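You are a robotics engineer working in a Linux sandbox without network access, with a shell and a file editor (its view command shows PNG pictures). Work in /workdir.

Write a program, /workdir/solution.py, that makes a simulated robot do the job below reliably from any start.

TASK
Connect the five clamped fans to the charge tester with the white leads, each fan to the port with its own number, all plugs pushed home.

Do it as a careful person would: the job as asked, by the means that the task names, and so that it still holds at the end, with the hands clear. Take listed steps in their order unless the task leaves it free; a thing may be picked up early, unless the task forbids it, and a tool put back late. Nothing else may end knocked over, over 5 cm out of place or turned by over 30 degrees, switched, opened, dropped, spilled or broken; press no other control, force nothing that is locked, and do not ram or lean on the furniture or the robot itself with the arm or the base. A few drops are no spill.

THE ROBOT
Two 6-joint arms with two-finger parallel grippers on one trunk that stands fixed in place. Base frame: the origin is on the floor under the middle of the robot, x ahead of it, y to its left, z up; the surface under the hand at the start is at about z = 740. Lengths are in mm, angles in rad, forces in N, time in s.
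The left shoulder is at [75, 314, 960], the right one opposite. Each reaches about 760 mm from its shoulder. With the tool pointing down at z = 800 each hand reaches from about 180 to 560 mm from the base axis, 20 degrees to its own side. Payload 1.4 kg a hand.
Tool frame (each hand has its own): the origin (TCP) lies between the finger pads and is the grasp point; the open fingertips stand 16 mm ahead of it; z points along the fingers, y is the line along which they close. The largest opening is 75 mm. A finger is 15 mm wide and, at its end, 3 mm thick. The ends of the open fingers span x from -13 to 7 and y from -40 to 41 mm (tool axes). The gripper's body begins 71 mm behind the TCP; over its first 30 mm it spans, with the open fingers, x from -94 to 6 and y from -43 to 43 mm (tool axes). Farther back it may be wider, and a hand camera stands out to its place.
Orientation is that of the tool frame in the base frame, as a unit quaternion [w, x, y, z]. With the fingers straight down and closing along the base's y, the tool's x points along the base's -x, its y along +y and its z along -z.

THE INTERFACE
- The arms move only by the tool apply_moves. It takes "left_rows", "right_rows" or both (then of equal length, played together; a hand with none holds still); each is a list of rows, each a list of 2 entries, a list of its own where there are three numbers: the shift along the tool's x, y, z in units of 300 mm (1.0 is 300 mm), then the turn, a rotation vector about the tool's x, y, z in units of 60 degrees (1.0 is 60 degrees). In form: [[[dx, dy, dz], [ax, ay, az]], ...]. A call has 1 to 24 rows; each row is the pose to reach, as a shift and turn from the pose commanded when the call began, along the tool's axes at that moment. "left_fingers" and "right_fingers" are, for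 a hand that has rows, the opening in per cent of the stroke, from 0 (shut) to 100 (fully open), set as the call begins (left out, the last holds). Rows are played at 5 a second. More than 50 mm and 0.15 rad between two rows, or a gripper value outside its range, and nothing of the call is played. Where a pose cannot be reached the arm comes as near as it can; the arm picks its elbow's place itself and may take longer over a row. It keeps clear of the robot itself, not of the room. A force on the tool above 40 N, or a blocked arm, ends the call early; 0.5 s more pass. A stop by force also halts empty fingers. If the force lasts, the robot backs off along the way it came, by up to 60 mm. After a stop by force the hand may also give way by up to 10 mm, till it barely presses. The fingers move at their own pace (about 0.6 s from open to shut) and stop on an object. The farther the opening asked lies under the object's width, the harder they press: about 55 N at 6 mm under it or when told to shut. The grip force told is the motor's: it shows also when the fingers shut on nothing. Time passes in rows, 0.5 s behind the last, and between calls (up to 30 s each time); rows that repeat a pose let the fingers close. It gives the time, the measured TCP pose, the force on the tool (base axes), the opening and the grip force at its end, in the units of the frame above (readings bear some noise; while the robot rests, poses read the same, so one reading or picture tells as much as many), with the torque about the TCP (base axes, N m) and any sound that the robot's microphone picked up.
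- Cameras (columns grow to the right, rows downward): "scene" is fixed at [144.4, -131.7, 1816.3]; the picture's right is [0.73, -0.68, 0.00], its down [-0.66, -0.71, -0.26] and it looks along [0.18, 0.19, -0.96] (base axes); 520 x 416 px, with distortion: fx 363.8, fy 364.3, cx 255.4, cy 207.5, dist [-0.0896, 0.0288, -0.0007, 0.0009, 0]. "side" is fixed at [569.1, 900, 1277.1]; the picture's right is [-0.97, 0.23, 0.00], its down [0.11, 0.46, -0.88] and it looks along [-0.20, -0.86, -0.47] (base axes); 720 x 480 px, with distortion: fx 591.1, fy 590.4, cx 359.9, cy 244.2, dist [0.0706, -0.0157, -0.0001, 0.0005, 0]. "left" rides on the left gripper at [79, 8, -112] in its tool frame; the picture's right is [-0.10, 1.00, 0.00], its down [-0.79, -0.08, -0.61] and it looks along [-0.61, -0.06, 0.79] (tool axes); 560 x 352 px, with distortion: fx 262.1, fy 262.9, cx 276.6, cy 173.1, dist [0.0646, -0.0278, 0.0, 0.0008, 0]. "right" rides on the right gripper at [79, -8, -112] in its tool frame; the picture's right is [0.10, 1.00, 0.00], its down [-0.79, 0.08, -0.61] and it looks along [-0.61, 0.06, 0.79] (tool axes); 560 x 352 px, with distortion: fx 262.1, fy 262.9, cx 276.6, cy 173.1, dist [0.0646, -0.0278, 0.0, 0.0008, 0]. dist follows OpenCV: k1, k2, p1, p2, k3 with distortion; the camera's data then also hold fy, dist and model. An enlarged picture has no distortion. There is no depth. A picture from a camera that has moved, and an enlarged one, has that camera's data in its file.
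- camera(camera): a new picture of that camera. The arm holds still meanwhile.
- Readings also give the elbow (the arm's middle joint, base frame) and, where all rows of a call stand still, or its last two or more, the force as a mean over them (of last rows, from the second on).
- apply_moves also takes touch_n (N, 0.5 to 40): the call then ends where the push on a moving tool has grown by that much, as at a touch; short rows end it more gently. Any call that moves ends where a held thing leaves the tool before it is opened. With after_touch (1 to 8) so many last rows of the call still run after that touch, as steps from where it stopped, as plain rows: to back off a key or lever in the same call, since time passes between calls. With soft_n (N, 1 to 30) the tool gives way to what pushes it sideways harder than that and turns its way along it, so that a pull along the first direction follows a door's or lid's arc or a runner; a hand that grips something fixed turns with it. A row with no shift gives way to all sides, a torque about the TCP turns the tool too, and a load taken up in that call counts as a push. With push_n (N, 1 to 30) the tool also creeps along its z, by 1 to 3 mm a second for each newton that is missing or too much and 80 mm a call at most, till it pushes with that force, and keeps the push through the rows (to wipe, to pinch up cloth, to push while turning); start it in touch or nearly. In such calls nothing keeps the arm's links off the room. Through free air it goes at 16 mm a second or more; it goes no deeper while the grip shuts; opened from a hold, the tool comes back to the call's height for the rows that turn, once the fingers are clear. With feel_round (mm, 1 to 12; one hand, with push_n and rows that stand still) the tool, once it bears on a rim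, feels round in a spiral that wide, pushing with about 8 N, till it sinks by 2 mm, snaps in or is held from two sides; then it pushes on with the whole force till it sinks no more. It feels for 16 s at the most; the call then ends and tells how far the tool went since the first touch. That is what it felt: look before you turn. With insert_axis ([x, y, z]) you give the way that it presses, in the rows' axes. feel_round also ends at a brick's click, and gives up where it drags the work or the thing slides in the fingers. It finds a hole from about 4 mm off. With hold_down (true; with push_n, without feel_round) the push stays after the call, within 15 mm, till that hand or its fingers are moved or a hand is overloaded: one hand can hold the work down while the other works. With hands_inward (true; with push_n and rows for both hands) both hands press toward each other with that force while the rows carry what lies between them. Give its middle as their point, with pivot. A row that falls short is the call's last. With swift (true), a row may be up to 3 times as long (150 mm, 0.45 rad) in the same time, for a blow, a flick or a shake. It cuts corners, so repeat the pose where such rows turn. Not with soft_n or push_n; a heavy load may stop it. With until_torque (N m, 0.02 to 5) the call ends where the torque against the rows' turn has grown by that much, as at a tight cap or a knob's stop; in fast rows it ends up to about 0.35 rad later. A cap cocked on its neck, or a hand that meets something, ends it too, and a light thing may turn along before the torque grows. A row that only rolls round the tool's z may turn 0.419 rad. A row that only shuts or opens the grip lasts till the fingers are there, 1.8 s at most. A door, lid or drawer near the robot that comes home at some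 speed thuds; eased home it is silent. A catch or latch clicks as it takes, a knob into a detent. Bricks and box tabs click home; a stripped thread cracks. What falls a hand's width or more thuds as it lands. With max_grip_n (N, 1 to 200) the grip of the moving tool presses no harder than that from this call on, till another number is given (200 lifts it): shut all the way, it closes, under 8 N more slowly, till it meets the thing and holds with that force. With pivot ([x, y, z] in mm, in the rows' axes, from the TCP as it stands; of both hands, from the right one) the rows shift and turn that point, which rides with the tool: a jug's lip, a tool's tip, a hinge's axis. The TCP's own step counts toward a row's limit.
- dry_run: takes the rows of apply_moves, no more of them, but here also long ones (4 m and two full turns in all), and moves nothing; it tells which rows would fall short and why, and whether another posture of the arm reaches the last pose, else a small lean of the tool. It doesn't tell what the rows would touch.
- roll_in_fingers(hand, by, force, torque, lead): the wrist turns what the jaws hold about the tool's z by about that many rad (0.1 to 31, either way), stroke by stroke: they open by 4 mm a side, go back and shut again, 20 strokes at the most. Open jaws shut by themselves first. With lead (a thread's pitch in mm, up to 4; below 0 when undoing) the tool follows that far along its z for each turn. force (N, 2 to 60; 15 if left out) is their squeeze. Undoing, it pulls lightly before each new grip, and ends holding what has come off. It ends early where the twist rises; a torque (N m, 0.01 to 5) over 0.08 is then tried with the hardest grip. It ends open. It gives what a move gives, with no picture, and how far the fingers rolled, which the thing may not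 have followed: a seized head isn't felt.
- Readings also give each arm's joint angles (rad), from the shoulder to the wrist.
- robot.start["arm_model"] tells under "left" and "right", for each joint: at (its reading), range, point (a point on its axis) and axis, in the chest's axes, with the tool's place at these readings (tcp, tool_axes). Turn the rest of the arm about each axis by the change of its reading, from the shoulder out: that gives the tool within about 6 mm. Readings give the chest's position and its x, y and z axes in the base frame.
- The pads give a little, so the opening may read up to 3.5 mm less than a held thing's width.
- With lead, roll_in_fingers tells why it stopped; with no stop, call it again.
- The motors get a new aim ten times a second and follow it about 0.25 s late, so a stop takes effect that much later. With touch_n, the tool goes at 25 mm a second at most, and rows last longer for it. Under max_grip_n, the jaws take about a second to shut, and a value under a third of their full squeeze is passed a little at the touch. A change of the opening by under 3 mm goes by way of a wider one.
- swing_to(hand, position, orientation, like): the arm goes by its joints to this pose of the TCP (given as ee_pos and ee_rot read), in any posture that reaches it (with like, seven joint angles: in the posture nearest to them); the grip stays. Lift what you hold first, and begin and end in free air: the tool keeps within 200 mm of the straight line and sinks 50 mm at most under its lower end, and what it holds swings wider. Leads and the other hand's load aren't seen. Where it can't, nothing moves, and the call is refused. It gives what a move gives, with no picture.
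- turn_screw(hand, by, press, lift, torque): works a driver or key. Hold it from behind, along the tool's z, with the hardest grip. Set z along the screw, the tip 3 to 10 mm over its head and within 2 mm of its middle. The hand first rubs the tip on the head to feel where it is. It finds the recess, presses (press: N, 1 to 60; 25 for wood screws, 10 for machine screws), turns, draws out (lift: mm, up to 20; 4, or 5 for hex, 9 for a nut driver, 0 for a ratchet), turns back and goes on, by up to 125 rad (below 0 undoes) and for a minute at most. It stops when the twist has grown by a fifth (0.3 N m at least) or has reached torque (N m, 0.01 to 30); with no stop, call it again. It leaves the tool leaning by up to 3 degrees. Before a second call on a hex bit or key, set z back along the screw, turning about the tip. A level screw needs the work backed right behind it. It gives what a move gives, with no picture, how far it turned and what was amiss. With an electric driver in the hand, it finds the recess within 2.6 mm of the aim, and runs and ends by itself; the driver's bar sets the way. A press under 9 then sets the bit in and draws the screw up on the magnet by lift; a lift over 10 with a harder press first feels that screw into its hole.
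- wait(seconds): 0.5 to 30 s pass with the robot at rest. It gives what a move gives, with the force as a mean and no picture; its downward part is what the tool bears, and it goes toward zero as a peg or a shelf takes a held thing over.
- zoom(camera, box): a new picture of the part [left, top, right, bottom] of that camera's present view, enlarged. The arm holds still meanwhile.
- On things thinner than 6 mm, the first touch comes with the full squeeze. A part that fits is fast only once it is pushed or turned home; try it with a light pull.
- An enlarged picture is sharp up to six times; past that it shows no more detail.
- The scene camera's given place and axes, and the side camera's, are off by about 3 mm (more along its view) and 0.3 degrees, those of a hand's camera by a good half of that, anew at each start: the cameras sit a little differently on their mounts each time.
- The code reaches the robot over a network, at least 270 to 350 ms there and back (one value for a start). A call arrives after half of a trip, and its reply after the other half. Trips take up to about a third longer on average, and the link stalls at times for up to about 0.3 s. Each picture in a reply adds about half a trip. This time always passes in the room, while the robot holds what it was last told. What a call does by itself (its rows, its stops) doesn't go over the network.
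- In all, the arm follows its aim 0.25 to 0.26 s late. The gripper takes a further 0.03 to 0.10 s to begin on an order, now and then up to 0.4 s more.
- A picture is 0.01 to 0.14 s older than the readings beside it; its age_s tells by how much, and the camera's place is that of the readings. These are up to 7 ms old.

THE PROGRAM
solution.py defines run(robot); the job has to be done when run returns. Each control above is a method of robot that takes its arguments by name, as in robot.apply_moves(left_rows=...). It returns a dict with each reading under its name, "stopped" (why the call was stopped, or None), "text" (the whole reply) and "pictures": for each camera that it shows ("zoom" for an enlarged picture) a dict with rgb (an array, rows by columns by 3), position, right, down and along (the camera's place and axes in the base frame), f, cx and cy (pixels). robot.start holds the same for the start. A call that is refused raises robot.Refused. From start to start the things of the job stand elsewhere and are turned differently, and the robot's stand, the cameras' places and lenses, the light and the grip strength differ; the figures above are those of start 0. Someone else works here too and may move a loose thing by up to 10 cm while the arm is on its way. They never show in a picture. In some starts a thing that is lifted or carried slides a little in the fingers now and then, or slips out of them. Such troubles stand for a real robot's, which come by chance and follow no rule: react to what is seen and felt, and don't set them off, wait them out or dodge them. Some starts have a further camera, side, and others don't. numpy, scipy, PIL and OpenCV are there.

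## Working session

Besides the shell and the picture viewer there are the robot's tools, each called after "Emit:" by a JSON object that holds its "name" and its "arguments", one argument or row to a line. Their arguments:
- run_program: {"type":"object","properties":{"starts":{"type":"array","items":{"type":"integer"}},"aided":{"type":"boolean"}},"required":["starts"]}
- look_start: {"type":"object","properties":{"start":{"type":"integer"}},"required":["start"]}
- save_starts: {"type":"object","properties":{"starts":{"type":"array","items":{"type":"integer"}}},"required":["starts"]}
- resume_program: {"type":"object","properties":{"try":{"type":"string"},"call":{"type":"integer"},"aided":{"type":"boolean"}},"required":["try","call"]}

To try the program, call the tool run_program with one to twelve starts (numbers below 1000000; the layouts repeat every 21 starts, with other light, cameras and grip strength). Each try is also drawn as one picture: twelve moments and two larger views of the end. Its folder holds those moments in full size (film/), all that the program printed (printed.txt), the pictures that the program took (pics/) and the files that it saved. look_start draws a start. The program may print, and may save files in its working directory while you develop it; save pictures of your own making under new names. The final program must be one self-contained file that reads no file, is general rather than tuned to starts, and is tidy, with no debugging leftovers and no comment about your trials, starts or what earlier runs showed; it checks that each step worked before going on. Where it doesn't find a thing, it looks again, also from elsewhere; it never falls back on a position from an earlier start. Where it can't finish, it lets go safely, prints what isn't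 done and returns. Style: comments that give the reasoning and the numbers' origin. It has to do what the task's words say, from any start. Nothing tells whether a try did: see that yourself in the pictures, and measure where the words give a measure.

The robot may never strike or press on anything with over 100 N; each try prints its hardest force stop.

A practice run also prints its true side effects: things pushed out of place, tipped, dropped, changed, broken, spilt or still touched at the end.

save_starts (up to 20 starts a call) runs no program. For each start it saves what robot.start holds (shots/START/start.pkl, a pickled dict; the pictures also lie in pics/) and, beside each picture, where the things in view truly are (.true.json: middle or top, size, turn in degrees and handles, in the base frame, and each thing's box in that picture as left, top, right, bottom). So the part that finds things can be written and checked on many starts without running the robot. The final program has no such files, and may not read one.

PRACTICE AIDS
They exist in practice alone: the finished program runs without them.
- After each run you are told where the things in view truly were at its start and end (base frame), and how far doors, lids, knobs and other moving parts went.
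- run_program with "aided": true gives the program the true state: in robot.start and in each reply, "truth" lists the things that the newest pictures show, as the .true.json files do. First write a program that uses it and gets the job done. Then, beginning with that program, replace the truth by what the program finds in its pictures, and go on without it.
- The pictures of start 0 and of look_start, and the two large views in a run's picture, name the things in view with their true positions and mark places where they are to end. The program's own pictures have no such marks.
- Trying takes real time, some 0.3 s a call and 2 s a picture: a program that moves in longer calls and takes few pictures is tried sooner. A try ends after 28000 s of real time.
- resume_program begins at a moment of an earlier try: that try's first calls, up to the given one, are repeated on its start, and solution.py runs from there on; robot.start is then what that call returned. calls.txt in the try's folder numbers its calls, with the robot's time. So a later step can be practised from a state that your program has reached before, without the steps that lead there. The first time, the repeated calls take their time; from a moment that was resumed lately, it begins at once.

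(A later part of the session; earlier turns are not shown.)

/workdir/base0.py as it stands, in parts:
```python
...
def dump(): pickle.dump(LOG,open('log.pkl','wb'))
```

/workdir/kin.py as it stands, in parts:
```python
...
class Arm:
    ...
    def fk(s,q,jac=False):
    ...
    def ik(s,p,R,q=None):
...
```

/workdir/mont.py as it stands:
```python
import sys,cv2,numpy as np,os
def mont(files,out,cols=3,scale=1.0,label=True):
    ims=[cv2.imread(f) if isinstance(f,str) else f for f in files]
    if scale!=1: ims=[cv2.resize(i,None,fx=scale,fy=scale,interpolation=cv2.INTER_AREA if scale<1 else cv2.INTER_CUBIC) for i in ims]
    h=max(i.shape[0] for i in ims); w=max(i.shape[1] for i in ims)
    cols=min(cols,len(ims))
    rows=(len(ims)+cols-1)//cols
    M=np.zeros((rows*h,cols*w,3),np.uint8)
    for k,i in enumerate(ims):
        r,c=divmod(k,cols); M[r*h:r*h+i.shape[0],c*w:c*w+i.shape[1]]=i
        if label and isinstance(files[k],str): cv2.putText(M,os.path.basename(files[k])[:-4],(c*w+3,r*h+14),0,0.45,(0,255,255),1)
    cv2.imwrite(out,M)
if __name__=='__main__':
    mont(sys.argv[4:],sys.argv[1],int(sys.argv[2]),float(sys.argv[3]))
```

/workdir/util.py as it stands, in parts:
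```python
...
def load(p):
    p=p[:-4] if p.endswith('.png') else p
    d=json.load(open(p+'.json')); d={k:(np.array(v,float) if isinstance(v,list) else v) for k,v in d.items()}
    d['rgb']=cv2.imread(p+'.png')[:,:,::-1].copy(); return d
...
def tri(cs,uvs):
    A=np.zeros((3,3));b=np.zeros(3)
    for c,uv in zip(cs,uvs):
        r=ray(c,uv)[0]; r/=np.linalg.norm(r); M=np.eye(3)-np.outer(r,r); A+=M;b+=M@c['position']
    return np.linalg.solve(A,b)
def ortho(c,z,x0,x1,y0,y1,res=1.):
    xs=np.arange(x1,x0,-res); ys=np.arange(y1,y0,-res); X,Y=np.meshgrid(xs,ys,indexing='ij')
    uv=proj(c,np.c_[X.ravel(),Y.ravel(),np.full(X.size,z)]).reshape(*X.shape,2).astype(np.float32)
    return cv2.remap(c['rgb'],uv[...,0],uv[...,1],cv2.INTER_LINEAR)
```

View /workdir/v/a.png

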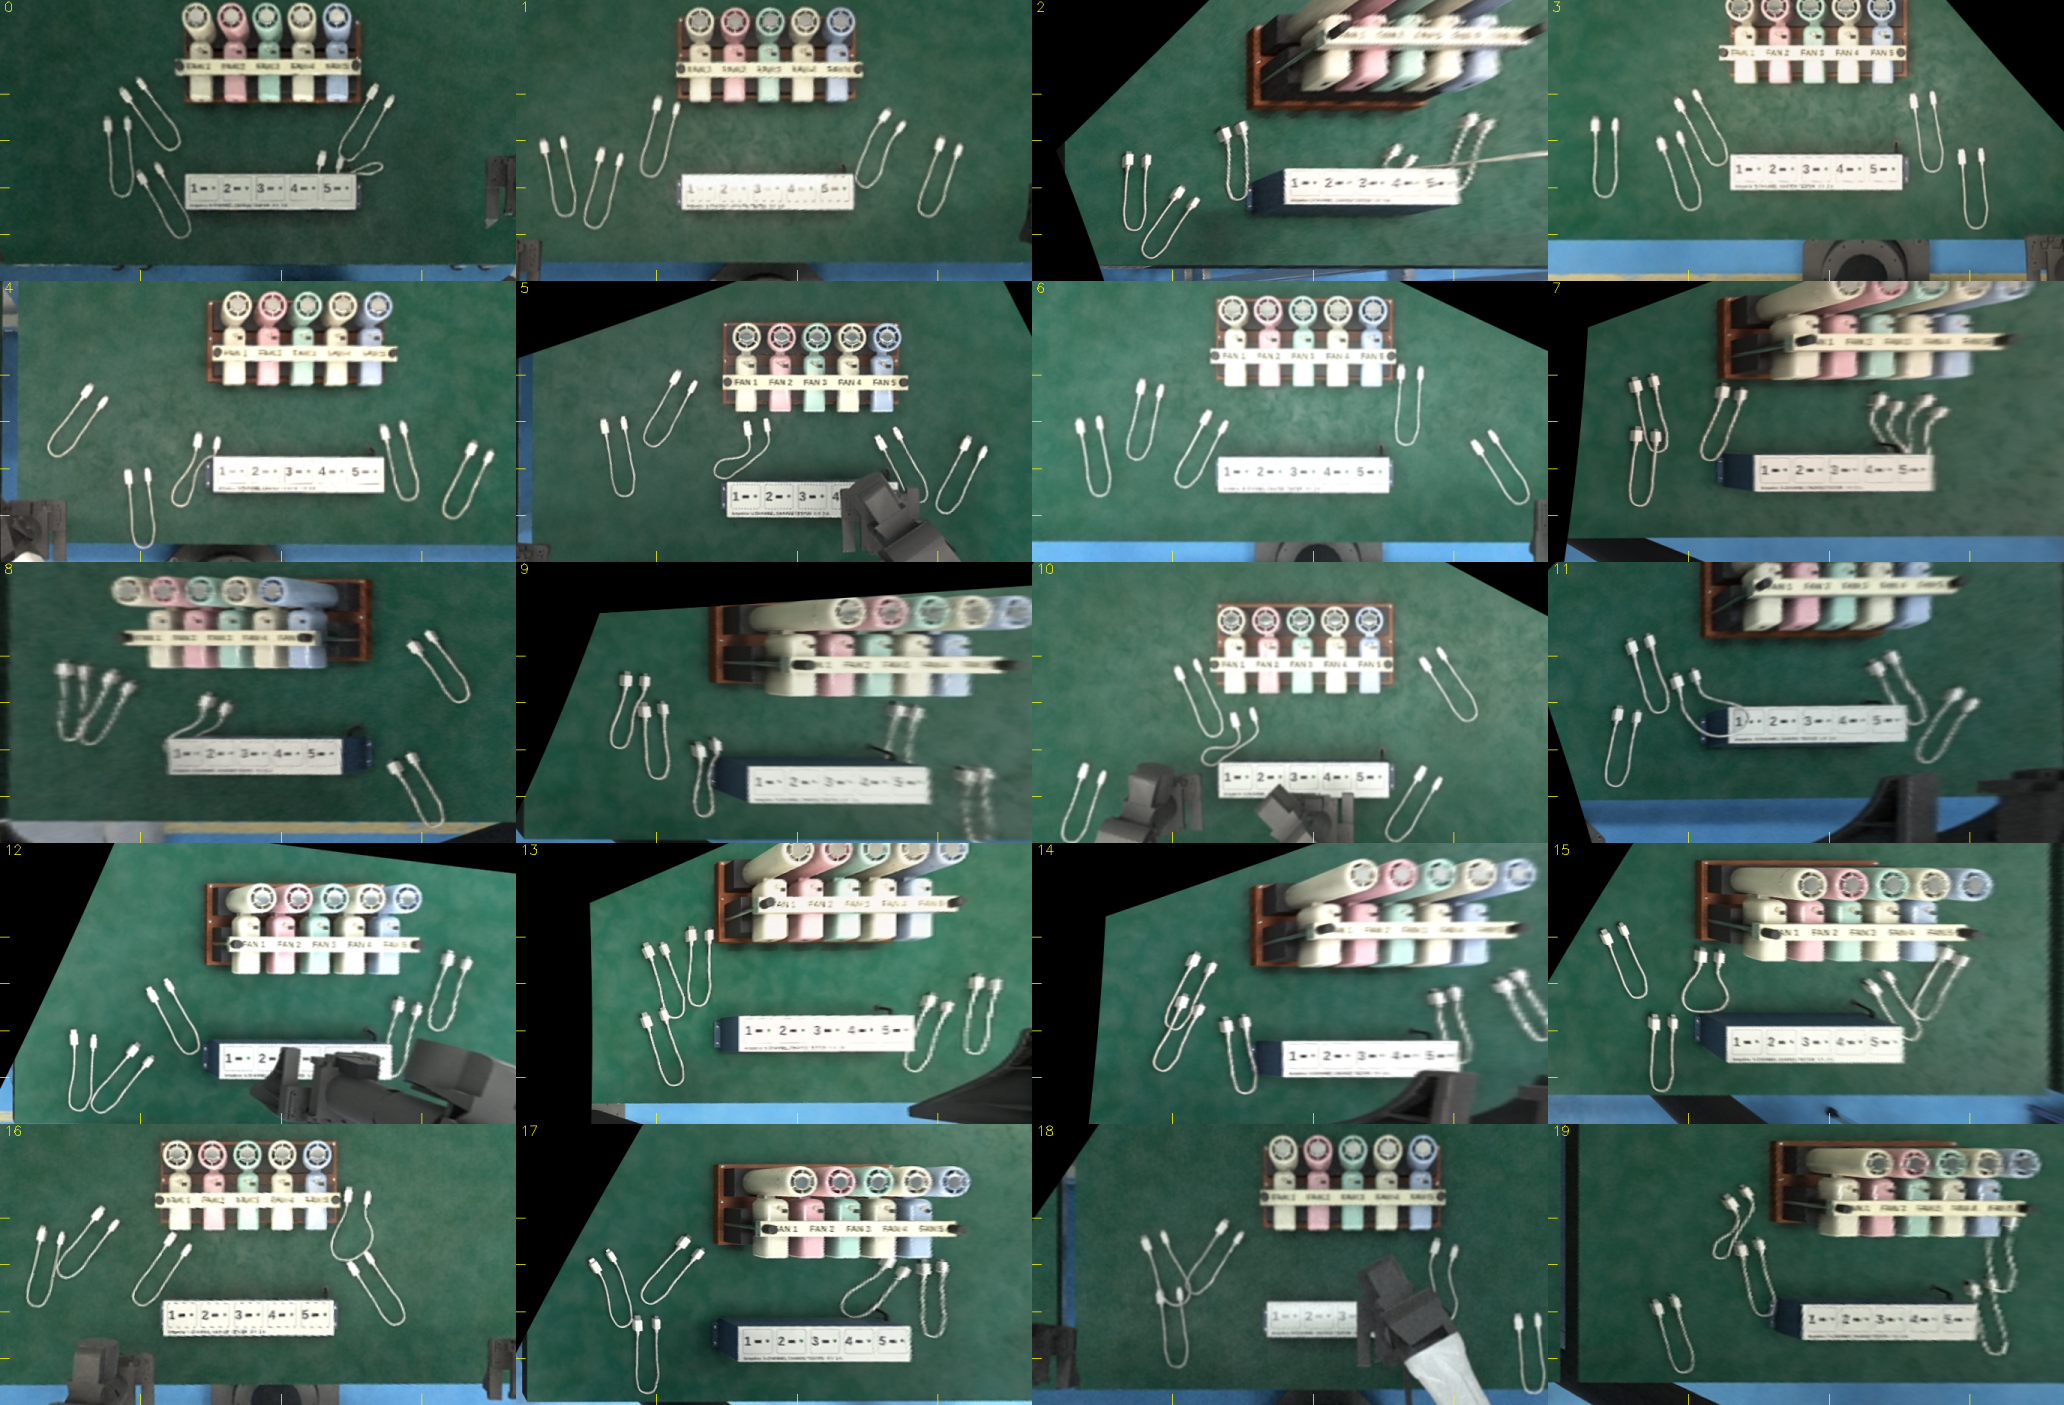

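```bash
cd /workdir; rm v/a.png; python3 -c "
from util import *
from mont import mont
a=load('runs/002_start0/pics/001_zoom');b=load('runs/002_start0/pics/002_zoom')
im=ortho(a,775.5,396-56,396+54,17-200,17+200,0.25)[:,:,::-1].copy()
im2=ortho(b,800,396+180,396+400,17-200,17+200,0.25)[:,:,::-1].copy()
cv2.imwrite('v/a.png',np.vstack([im,im2]))
c=load('runs/002_start0/pics/003_zoom');s=2160/2039
np.set_printoptions(precision=1,suppress=True)
for n,u,v in [('knob1',(788,88),(1743,280)),('knob5',(1037,318),(1748,28)),('fan1hub',(874,53),(1580,246)),('fan5hub',(1073,231),(1621,46)),('plate near left',(748,139),(1836,378)),('fan1 end top',(770,150),(1848,253))]:
    print(n,tri([b,c],[np.array(u)*s-[720,0],np.array(v)*s-[1440,0]]))
"
```

```text
knob1 [634.1 196.  817.9]
knob5 [ 635.  -158.5  819.6]
fan1hub [724.3 159.1 830.8]
fan5hub [ 725.4 -121.   830.7]
plate near left [589.8 204.3 746.7]
fan1 end top [574.6 160.7 804.9]
```

View /workdir/v/a.png

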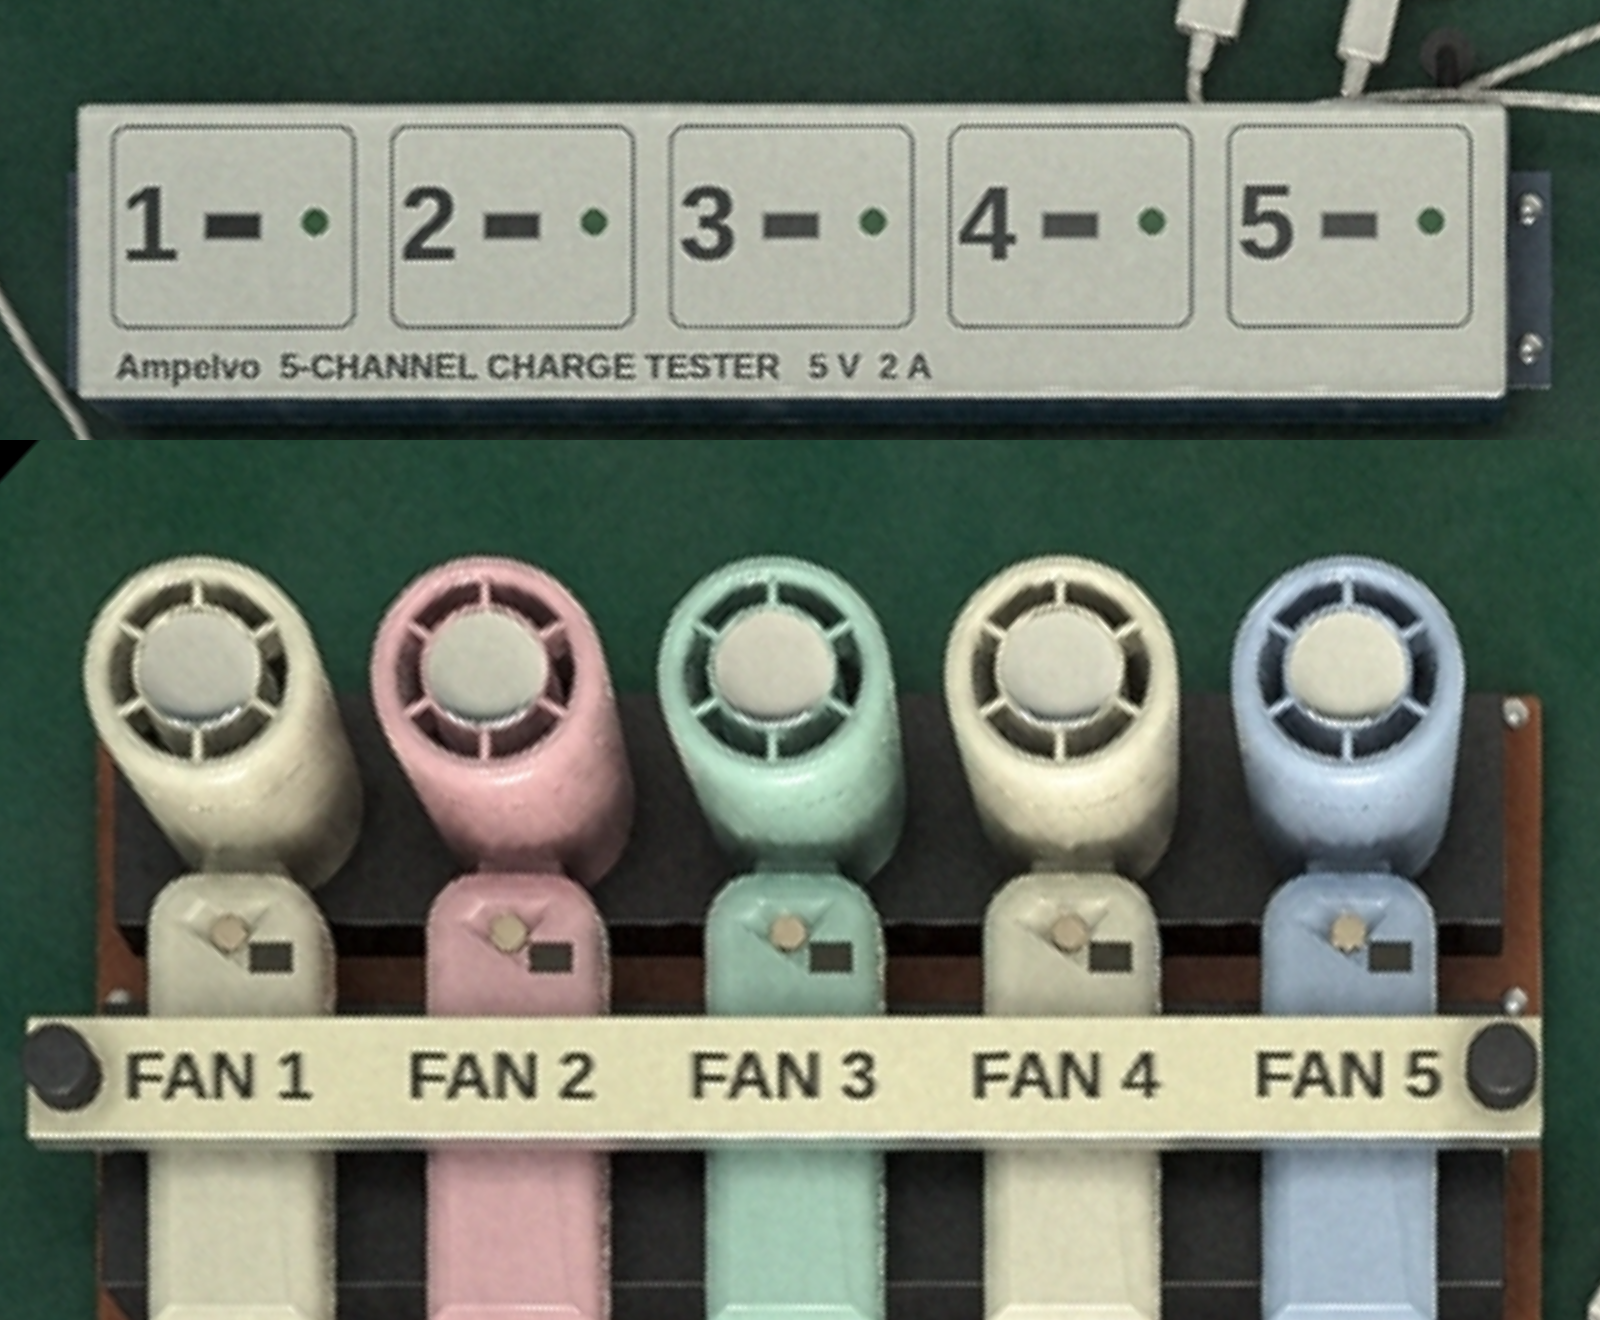

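```bash
cd /workdir; cat > trk.py <<'EOF'
import numpy as np,cv2
from scipy.spatial.transform import Rotation as Rot
from scipy import ndimage as ndi
def rv(v): return cv2.Rodrigues(np.asarray(v,float))[0]
def lg(R): return Rot.from_matrix(R).as_rotvec()
def pose(p,R):
    T=np.eye(4);T[:3,:3]=R;T[:3,3]=p;return T
inv=np.linalg.inv
def app(T,P): return np.asarray(P,float)@T[:3,:3].T+T[:3,3]
class View:
    def __init__(s,c):
        s.rgb=np.ascontiguousarray(c['rgb']); s.f=np.array([c['f'],c.get('fy',c['f'])]); s.c=np.array([c['cx'],c['cy']]); s.dist=np.array(c.get('dist',np.zeros(5)),float)
        s.T=pose(c['position'],Rot.from_matrix(np.array([c['right'],c['down'],c['along']]).T).as_matrix())
        s.h,s.w=s.rgb.shape[:2]; s.gray=s.rgb.astype(np.float32)@np.float32([.5,.25,.25])
    def project(s,X):
        z=np.maximum(X[...,2],1.); x=np.clip(X[...,0]/z,-1.5,1.5);y=np.clip(X[...,1]/z,-1.1,1.1); k1,k2,p1,p2,k3=s.dist; r=x*x+y*y; g=1+r*(k1+r*(k2+r*k3))
        return np.stack([x*g+2*p1*x*y+p2*(r+2*x*x),y*g+p1*(r+2*y*y)+2*p2*x*y],-1)*s.f+s.c
    def sample(s,img,uv): 
        uv=uv.astype(np.float32); return cv2.remap(img,uv[...,0],uv[...,1],cv2.INTER_LINEAR,borderMode=cv2.BORDER_REPLICATE)
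    def inside(s,uv,m=0): return (uv[...,0]>=m)&(uv[...,0]<=s.w-1-m)&(uv[...,1]>=m)&(uv[...,1]<=s.h-1-m)
    def rays(s,uv):
        K=np.array([[s.f[0],0,s.c[0]],[0,s.f[1],s.c[1]],[0,0,1]]); n=cv2.undistortPoints(np.array(uv,float).reshape(-1,1,2),K,s.dist).reshape(-1,2); return np.c_[n,np.ones(len(n))]
def seg(a,b,n,kind,gid,step=4):
    a=np.array(a,float);b=np.array(b,float);k=max(2,int(np.linalg.norm(b-a)/step)+1)
    return [np.r_[a+(b-a)*t,(b-a)/np.linalg.norm(b-a),n,kind,gid] for t in np.linspace(0,1,k)]
def tester_model():
    M=[]
    for k in range(5):
        y=140-70*k
        for i,s in enumerate((-1,1)):
            M+=seg([s*25.15,y-24,0],[s*25.15,y+24,0],[s,0,0],0,i)
            M+=seg([-19,y+s*30.4,0],[19,y+s*30.4,0],[0,s,0],0,2+i)
            M+=seg([s*3.2,y-5,0],[s*3.2,y+5,0],[s,0,0],1,4+i,2.5)
            M+=seg([-1.5,y+s*7,0],[1.5,y+s*7,0],[0,s,0],1,6+i,1.5)
    M+=seg([30.5,-172,0],[30.5,172,0],[-1,0,0],1,8,8)+seg([-43,-172,0],[-43,172,0],[1,0,0],1,9,8)
    for i,s in enumerate((-1,1)): M+=seg([-38,s*178,0],[26,s*178,0],[0,-s,0],1,10+i,6)
    return np.array(M)
def measure(v,TC,M,reach):
    X=app(TC,M[:,:3]); uv=v.project(X); t=v.project(X+M[:,3:6]@TC[:3,:3].T)-uv; nn=v.project(X+M[:,6:9]@TC[:3,:3].T)-uv
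    n=np.c_[-t[:,1],t[:,0]]/(np.linalg.norm(t,axis=1)[:,None]+1e-9); sc=(n*nn).sum(1); n*=np.sign(sc)[:,None]
    o=np.arange(-reach-3,reach+3.01,0.5); P=np.log(v.sample(v.gray,uv[:,None]+o[None,:,None]*n[:,None])+300)*400
    ridge=ndi.gaussian_filter1d(P,2,axis=1); ridge=np.minimum(np.roll(ridge,5,1),np.roll(ridge,-5,1))-ridge
    Rr=ndi.gaussian_filter1d(P,2.5,axis=1,order=2,truncate=6)*20*(ndi.maximum_filter1d(ridge,5,axis=1)>2.5)
    E=ndi.gaussian_filter1d(P,2,axis=1,order=1)*2
    S=np.where(M[:,9:10]==0,Rr,E)[:,5:-5];o=o[5:-5]
    pk=(S[:,1:-1]>S[:,:-2])&(S[:,1:-1]>=S[:,2:])&(S[:,1:-1]>5)
    k=np.argmax(pk*np.sqrt(np.abs(S[:,1:-1]))*np.exp(-(o[1:-1]/reach)**2),1)+1; i=np.arange(len(M))
    d=o[k]+0.25*(S[i,k-1]-S[i,k+1])/(S[i,k-1]-2*S[i,k]+S[i,k+1]-1e-9)
    ok=pk.any(1)&v.inside(uv,3)&(X[:,2]>20)
    return uv+n*d[:,None],n,ok,np.abs(sc)
def fit(v,T0,M,reaches=(10,6,4,3,2)):
    T=T0.copy()
    for reach in reaches:
        q,n,ok,sc=measure(v,inv(T),M,reach)
        for it in range(5):
            X=app(inv(T),M[:,:3]); uv=v.project(X); r=((q-uv)*n).sum(1)
            G=np.stack([((v.project(X+e*0.01)-uv)*n).sum(1)*100 for e in np.eye(3)],1); Jm=-np.c_[G,np.cross(X,G)]
            w=ok/(1+(r/(reach*0.2))**2)**2
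            H=Jm.T@(Jm*w[:,None])+np.diag([1e-2]*3+[100]*3); d=np.linalg.solve(H,Jm.T@(w*r)); T=T@pose(d[:3],rv(d[3:]))
    return T,r,ok&(np.abs(r)<1),sc
def coarse(v,T):
    res=1.5; xs=np.arange(-110,100,res); ys=np.arange(-240,240,res); X,Y=np.meshgrid(xs,ys,indexing='ij')
    x,y=X[28:-28,28:-28],Y[28:-28,28:-28]; yy=(y+35)%70-35
    t=((x>-43)&(x<30.5)&(abs(y)<178)).astype(np.float32)
    t*=~((abs(x)<3.2)&(abs(yy)<7)); t*=~(np.hypot(x,yy+20)<3.3); t*=1-0.5*((abs(x)<9)&(abs(yy-20.5)<6.5)); t*=1-0.3*(abs(np.maximum(abs(x)-25.15,abs(yy)-30.4))<0.8)
    hp=lambda a:cv2.GaussianBlur(a,(0,0),1.2)-0.85*cv2.GaussianBlur(a,(0,0),6)
    t=hp(t);best=[]
    for a in np.radians(np.arange(-8,8.1,2)):
        D=pose([0,0,0],rv([0,0,a])); c=np.array([0,T[1,3],0]); D[:3,3]=c-D[:3,:3]@c
        uv=v.project(app(inv(T)@D,np.stack([X,Y,0*X],-1))); im=hp(v.sample(v.gray,uv))*v.inside(uv)
        S=cv2.matchTemplate(im,t,cv2.TM_CCOEFF_NORMED); _,m,_,l=cv2.minMaxLoc(S)
        best.append((m,inv(D@pose([(l[1]-28)*res,(l[0]-28)*res,0],np.eye(3)))@T))
    return max(best,key=lambda b:b[0])
EOF
cat > an1.py <<'EOF'
from trk import *
import pickle
from mont import mont
np.set_printoptions(precision=2,suppress=True,linewidth=200)
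M=tester_model(); out={}; ims=[]; G=[[] for _ in range(12)]
for s,B in ((0,[396,17,775]),(1,[392,60,775]),(3,[440,25,775])):
    L=[e for e in pickle.load(open(f'runs/003_start{s}/log.pkl','rb')) if e['kind']=='pic']
    st=pickle.load(open(f'shots/{s}/start.pkl','rb')); v=View(st['pictures']['scene']); m,T=coarse(v,inv(pose(B,np.eye(3)))@v.T); B=(v.T@inv(T))[:3,3]; print(s,m,B)
    for e in L:
        v=View(e['cam']); T0=inv(pose(B,np.eye(3)))@v.T; m,T1=coarse(v,T0); T,r,ok,sc=fit(v,T1,M)
        e['T']=pose(B,np.eye(3))@T; e['T0']=v.T; e['n']=ok.sum(); del e['cam']
        if ok.sum()>150:
            for g in range(12): G[g]+=list((r/sc)[ok&(M[:,10]==g)])
        im=v.rgb[:,:,::-1].copy()
        for u,o in zip(v.project(app(inv(T),M[:,:3])),ok): cv2.circle(im,tuple(np.round(u).astype(int)),1,(0,255,0) if o else (0,0,255),-1)
        ims.append(im)
    print([int(e['n']) for e in L]); out[s]=L
print(np.array([(np.median(g),np.std(g)) for g in G]).T)
pickle.dump(out,open('cal.pkl','wb')); mont(ims[::19],'v/a.png',3,0.9)
EOF
python3 an1.py
```

```text
0 0.897729754447937 [393.  20. 775.]
[383, 96, 247, 27, 343, 23, 125, 253, 90, 56, 235, 51, 249, 378, 325, 373, 238, 272, 319, 339, 339, 371, 108, 183, 348, 331, 105, 373, 201, 3, 301, 104, 1, 213, 80, 261, 137, 271]
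1 0.8949469327926636 [396.5  66.  775. ]
[405, 150, 289, 64, 173, 66, 182, 261, 97, 128, 312, 39, 335, 310, 380, 399, 325, 298, 392, 313, 347, 354, 113, 183, 323, 311, 77, 373, 177, 3, 266, 128, 0, 220, 55, 235, 146, 309]
3 0.9263749122619629 [441.5  23.5 775. ]
[327, 268, 393, 245, 292, 218, 206, 208, 137, 206, 282, 251, 339, 186, 301, 349, 291, 279, 290, 276, 204, 151, 281, 342, 161, 285, 255, 237, 288, 204, 249, 157, 133, 221, 237, 210, 333, 285]
[[ 0.02  0.01 -0.08 -0.11 -0.5   0.01 -0.33 -0.15  0.03  0.01 -0.02  0.01]
 [ 0.11  0.14  0.13  0.2   0.22  0.2   0.38  0.39  0.2   0.16  0.36  0.64]]/workdir/an1.py:13: RuntimeWarning: invalid value encountered in divide
  for g in range(12): G[g]+=list((r/sc)[ok&(M[:,10]==g)])
```

View /workdir/v/a.png

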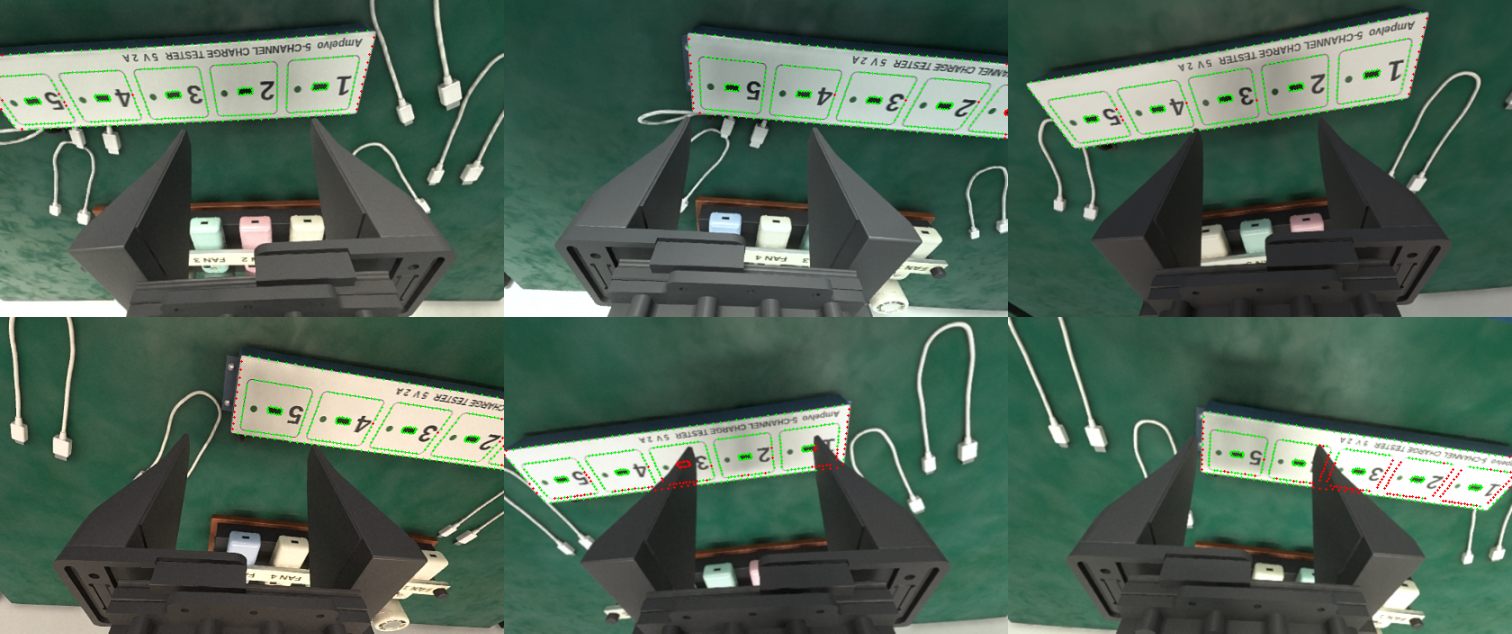

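```bash
cd /workdir; cat > an2.py <<'EOF'
from trk import *
from kin import Arm
import pickle
from scipy.optimize import least_squares
np.set_printoptions(precision=1,suppress=True,linewidth=200)
out=pickle.load(open('cal.pkl','rb'))
for s,L in out.items():
  st=pickle.load(open(f'shots/{s}/start.pkl','rb'))
  for h in ('left','right'):
    A=Arm(st,h); E=[e for e in L if e['h']==h and e['n']>200]
    X=inv(pose(st[h+'_ee_pos'],A.R))@View(st['pictures'][h]).T
    D=[];W=[]
    for e in E:
        Tr=e['T0']@inv(X); Tt=e['T']@inv(X); qr,_=A.ik(Tr[:3,3],Tr[:3,:3],e['q']); qt,_=A.ik(Tt[:3,3],Tt[:3,:3],e['q']); qc,_=A.ik(e['cp'],e['cR'],e['q'])
        e['qr']=qr;e['Tt']=Tt;e['lag']=qr-qc
        D.append(np.r_[(qt-qr)*1000]); W.append(np.r_[Tt[:3,3]-Tr[:3,3],np.degrees(lg(Tt[:3,:3]@Tr[:3,:3].T))])
    print(s,h,len(E),'dq',np.mean(D,0),np.std(D,0),'world',np.mean(W,0),np.std(W,0))
    def res(x):
        r=[]
        for e in E:
            p,R=A.fk(e['qr']+x[:6]/1000); r.append(np.r_[p+x[6:9]+R@x[9:12]-e['Tt'][:3,3],np.degrees(lg(R@e['Tt'][:3,:3].T))*3])
        return np.r_[np.ravel(r),x[6:9]/6,x[9:12]/2]
    o=least_squares(res,np.zeros(12)); r=o.fun[:-6].reshape(-1,6)/[1,1,1,3,3,3]; print('   fit',o.x,'rms',np.round(r.std(0),2).tolist())
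    if s==3 and h=='left':
        for e,d,rr in zip(E,D,r): print(e['qr'],e['lag']*1000,d,rr)
EOF
python3 an2.py
```

```text
0 left 12 dq [ -9.3  -5.3  18.3 -21.7 -18.8  46. ] [ 3.   6.3 10.   7.4  3.   2.7] world [ 0.3 -1.5 -2.3 -1.4  0.1  3. ] [1.6 1.1 0.8 0.3 0.2 0.2]
   fit [ -6.6   4.   20.3 -32.8 -18.8  48.7  -2.4   2.1   3.3  -2.   -0.4  -0.7] rms [0.97, 0.93, 0.51, 0.11, 0.25, 0.17]
0 right 11 dq [  6.3 -18.3  25.3  -7.9  12.9  27.6] [2.5 3.  3.4 4.3 2.5 2.3] world [-4.4 -0.5  0.8 -0.5 -0.3 -1.3] [1.2 1.1 0.6 0.2 0.3 0.2]
   fit [  1.4 -10.9  29.2 -19.   12.3  22.8   0.1   0.8   2.    1.2   1.1  -1.8] rms [0.75, 0.75, 0.63, 0.09, 0.27, 0.15]
1 left 11 dq [ 10.7  30.9 -55.9  55.4  12.7 -29.4] [ 2.9  9.8 18.7 10.2  3.6  2. ] world [-0.5 -0.7  1.8  1.4  1.3 -2.2] [1.3 1.1 1.1 0.4 0.3 0.2]
   fit [  7.5   2.5  13.3  14.6  12.2 -32.4   7.1  -3.    1.9   0.   -1.4  -3.5] rms [0.96, 0.89, 0.41, 0.14, 0.27, 0.15]
1 right 10 dq [ -7.4 -18.8  26.4 -33.2  -8.1 -52.8] [2.1 4.9 8.  7.7 2.7 1.1] world [ 3.  -2.9  0.6  0.7 -1.3  2.6] [0.9 0.7 0.9 0.4 0.2 0.1]
   fit [ -4.6 -10.2  23.5 -38.4  -7.6 -50.1  -0.4  -1.1   2.3   0.4  -0.4  -0.2] rms [0.69, 0.79, 0.61, 0.06, 0.29, 0.14]
3 left 17 dq [-13.6  12.8 -14.8  41.2   8.7 -33.9] [12.1  9.  19.  20.6  8.8 10.1] world [-3.1 10.5 -1.4  1.7  1.8 -1.1] [1.7 4.1 1.8 0.4 0.7 0.2]
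   fit [ -4.2  14.5   0.9  24.1  10.1 -24.5   6.4   2.8   0.8   3.8   0.4  -4.2] rms [1.28, 3.68, 1.17, 0.15, 0.72, 0.18]
[0.5 0.6 1.4 1.1 1.6 0.5] [  3.3 -17.9  17.9   5.7  -7.1  -9.5] [ -7.6  10.2 -10.4  36.5  12.4 -32.8] [ 1.3  1.8  0.9 -0.   0.2  0.3]
[0.5 0.7 1.3 0.9 1.7 0.9] [ -5.1 -24.3  20.2  11.  -14.5  -8.5] [-13.6   7.4  -5.6  34.7   9.4 -34.1] [-0.  -2.3 -0.5  0.   0.1  0. ]
[0.6 0.8 1.2 1.  1.7 0.9] [  4.4 -27.5  18.6 -13.6   9.5   1.4] [ -7.2   6.8  -2.3  32.8  15.5 -30.3] [ 1.  -0.2  0.2 -0.2  0.3  0.1]
[0.5 0.7 1.5 0.6 1.8 0.5] [ 3.8 27.3 -8.1 13.4 -6.6 11.2] [ -7.3   8.4  -1.2  32.2   9.2 -29.6] [ 1.2  1.8  0.4 -0.1 -0.   0.1]
[0.6 0.6 1.5 0.8 1.6 0.1] [ -3.3  28.6   2.3 -10.3   9.8   9. ] [-13.2  11.   -5.9  35.7  14.6 -29.6] [ 0.3  1.1  1.4 -0.3  0.1 -0.3]
[ 0.2  0.5  1.7  0.5  1.6 -0.1] [ -2.   28.5 -10.6  12.2   9.7   5.9] [-12.5  12.8 -15.2  43.7   8.6 -29.4] [ 0.   1.6 -0.8 -0.  -0.1 -0.2]
[0.3 0.4 1.9 0.5 1.7 0.2] [-5.  23.2 -9.  14.5 -9.7 -8.7] [-14.    8.2  -5.3  32.1   4.2 -34.5] [-0.3  0.7  0.   0.2  0.2  0.1]
[ 0.4  0.5  1.5  0.8  1.6 -0.1] [ -1.5 -23.5  17.6 -15.6   8.7  11.5] [-60.7  44.8 -82.1 120.9 -22.9 -73.5] [ -4.3 -13.6  -4.1   0.3  -2.8  -0.1]
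[0.4 0.4 1.8 0.7 1.8 0.6] [  4.9  23.3  -7.6 -12.6  -9.  -10.2] [ -7.8   8.6  -4.9  30.8   6.4 -34.7] [0.6 1.1 0.2 0.1 0.1 0.4]
[0.4 0.4 1.8 0.8 1.6 0.3] [ 2.4 25.3 11.6 -7.8  6.4 13.1] [ -8.7  10.7  -8.5  34.9  10.8 -29.6] [ 0.5  1.9  0.7 -0.   0.1  0. ]
[0.6 0.7 1.4 0.8 1.8 0.7] [  1.8 -26.7  24.9 -17.4  -9.  -10.9] [ -9.4   4.5   2.6  25.9   9.6 -35.6] [ 0.1 -0.1 -0.5  0.   0.2  0.3]
[0.4 0.8 1.1 1.3 1.5 0.7] [ -1.  -27.1  21.9 -13.3   8.4   9.7] [ -7.7  14.2 -20.   38.5  16.1 -26.9] [ 0.2  0.7  0.5 -0.1  0.5 -0. ]
[ 0.3  0.6  1.5  1.   1.6 -0.1] [ -0.1  29.8 -12.2   9.9  -8.8 -14.1] [ -9.2  16.9 -21.3  44.5   7.8 -31.4] [ 0.9  3.6  0.5  0.1 -0.1  0.1]
[0.4 0.6 1.4 1.2 1.6 0.3] [  0.6 -19.1  14.6 -10.   -2.4  -7.9] [ -9.   10.5 -14.6  36.5  13.2 -30.2] [0.3 2.1 0.1 0.  0.4 0.1]
[0.3 0.7 1.2 1.3 1.5 0.3] [ -8.3 -25.8  23.8 -15.8   6.   -9.6] [-13.1  22.5 -36.3  48.9  13.2 -29.7] [-1.2 -0.1 -0.  -0.1  0.3 -0.2]
[ 0.3  0.4  1.8  0.6  1.6 -0. ] [ -5.1  25.8 -13.4  11.4  -4.3  11.9] [-15.7  10.8  -9.5  38.4   3.2 -33.3] [ 0.5  1.5  0.   0.2 -0.1 -0.1]
[0.5 0.8 1.3 1.1 1.5 0.7] [ -1.9 -23.7  22.3 -13.8  13.4  -4.6] [-14.4   9.3 -10.5  33.2  17.5 -31.9] [-1.3 -1.5  1.1 -0.1  0.6 -0.1]
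3 right 15 dq [ -4.6  22.9 -36.2  58.9 -10.7 -48.4] [ 8.   7.7 17.1 13.8 13.7  9.6] world [-4.3 -4.5 -0.1 -1.1  2.5  2.6] [1.7 2.4 2.5 0.7 0.2 0.4]
   fit [ 10.2 -27.1  39.2  33.8  -8.3 -34.3  15.4   1.5  -4.6   1.3  -1.2  -3.8] rms [0.81, 1.27, 0.85, 0.58, 0.23, 0.37]
```

```bash
cd /workdir
python3 -c "
from kin import *
np.set_printoptions(precision=3,suppress=True,linewidth=200)
for s in (0,1,3):
  st=pickle.load(open(f'shots/{s}/start.pkl','rb')); A=Arm(st,'left')
  L=[e for e in pickle.load(open(f'runs/003_start{s}/log.pkl','rb')) if e['kind']=='move' and e['tag'][:4]=='step']
  t=[];d=[];n=[]
  for e in L:
    p,R,Jm=A.fk(e['q'],True); t.append(Jm.T@np.r_[e['F']/1000,e['T']]); d.append(e['q']-e['qc']); n.append(e['q']-A.ik(e['p'],e['R'],e['q'])[0])
  t=np.array(t);d=np.array(d); print(np.array([np.polyfit(d[:,j],t[:,j],1) for j in range(6)]).T, np.std(n,0)*1000,np.mean(n,0)*1000)
"
```

```text
[[  5.726 -10.599  48.169 -45.118 -22.764   4.589]
 [  0.003   0.162  -0.176  -0.047  -0.109   0.016]] [0.606 1.143 1.89  1.664 0.832 0.906] [-0.421 -0.174 -1.189  1.074 -0.086 -0.047]
[[  21.58    -9.133   44.371  -47.19  2676.314    6.176]
 [  -0.       0.131   -0.106    0.013   17.901    0.033]] [0.678 1.134 1.296 1.214 0.795 1.002] [ 0.295 -0.173  0.202 -0.042 -0.136  0.068]
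[[ 17.18   -8.156  45.303 -47.184 -11.567   7.238]
 [ -0.003   0.122  -0.243  -0.118  -0.077   0.02 ]] [0.575 0.798 1.299 1.339 1.015 1.122] [-0.475 -0.451  0.301 -0.184 -0.235 -0.298]
```

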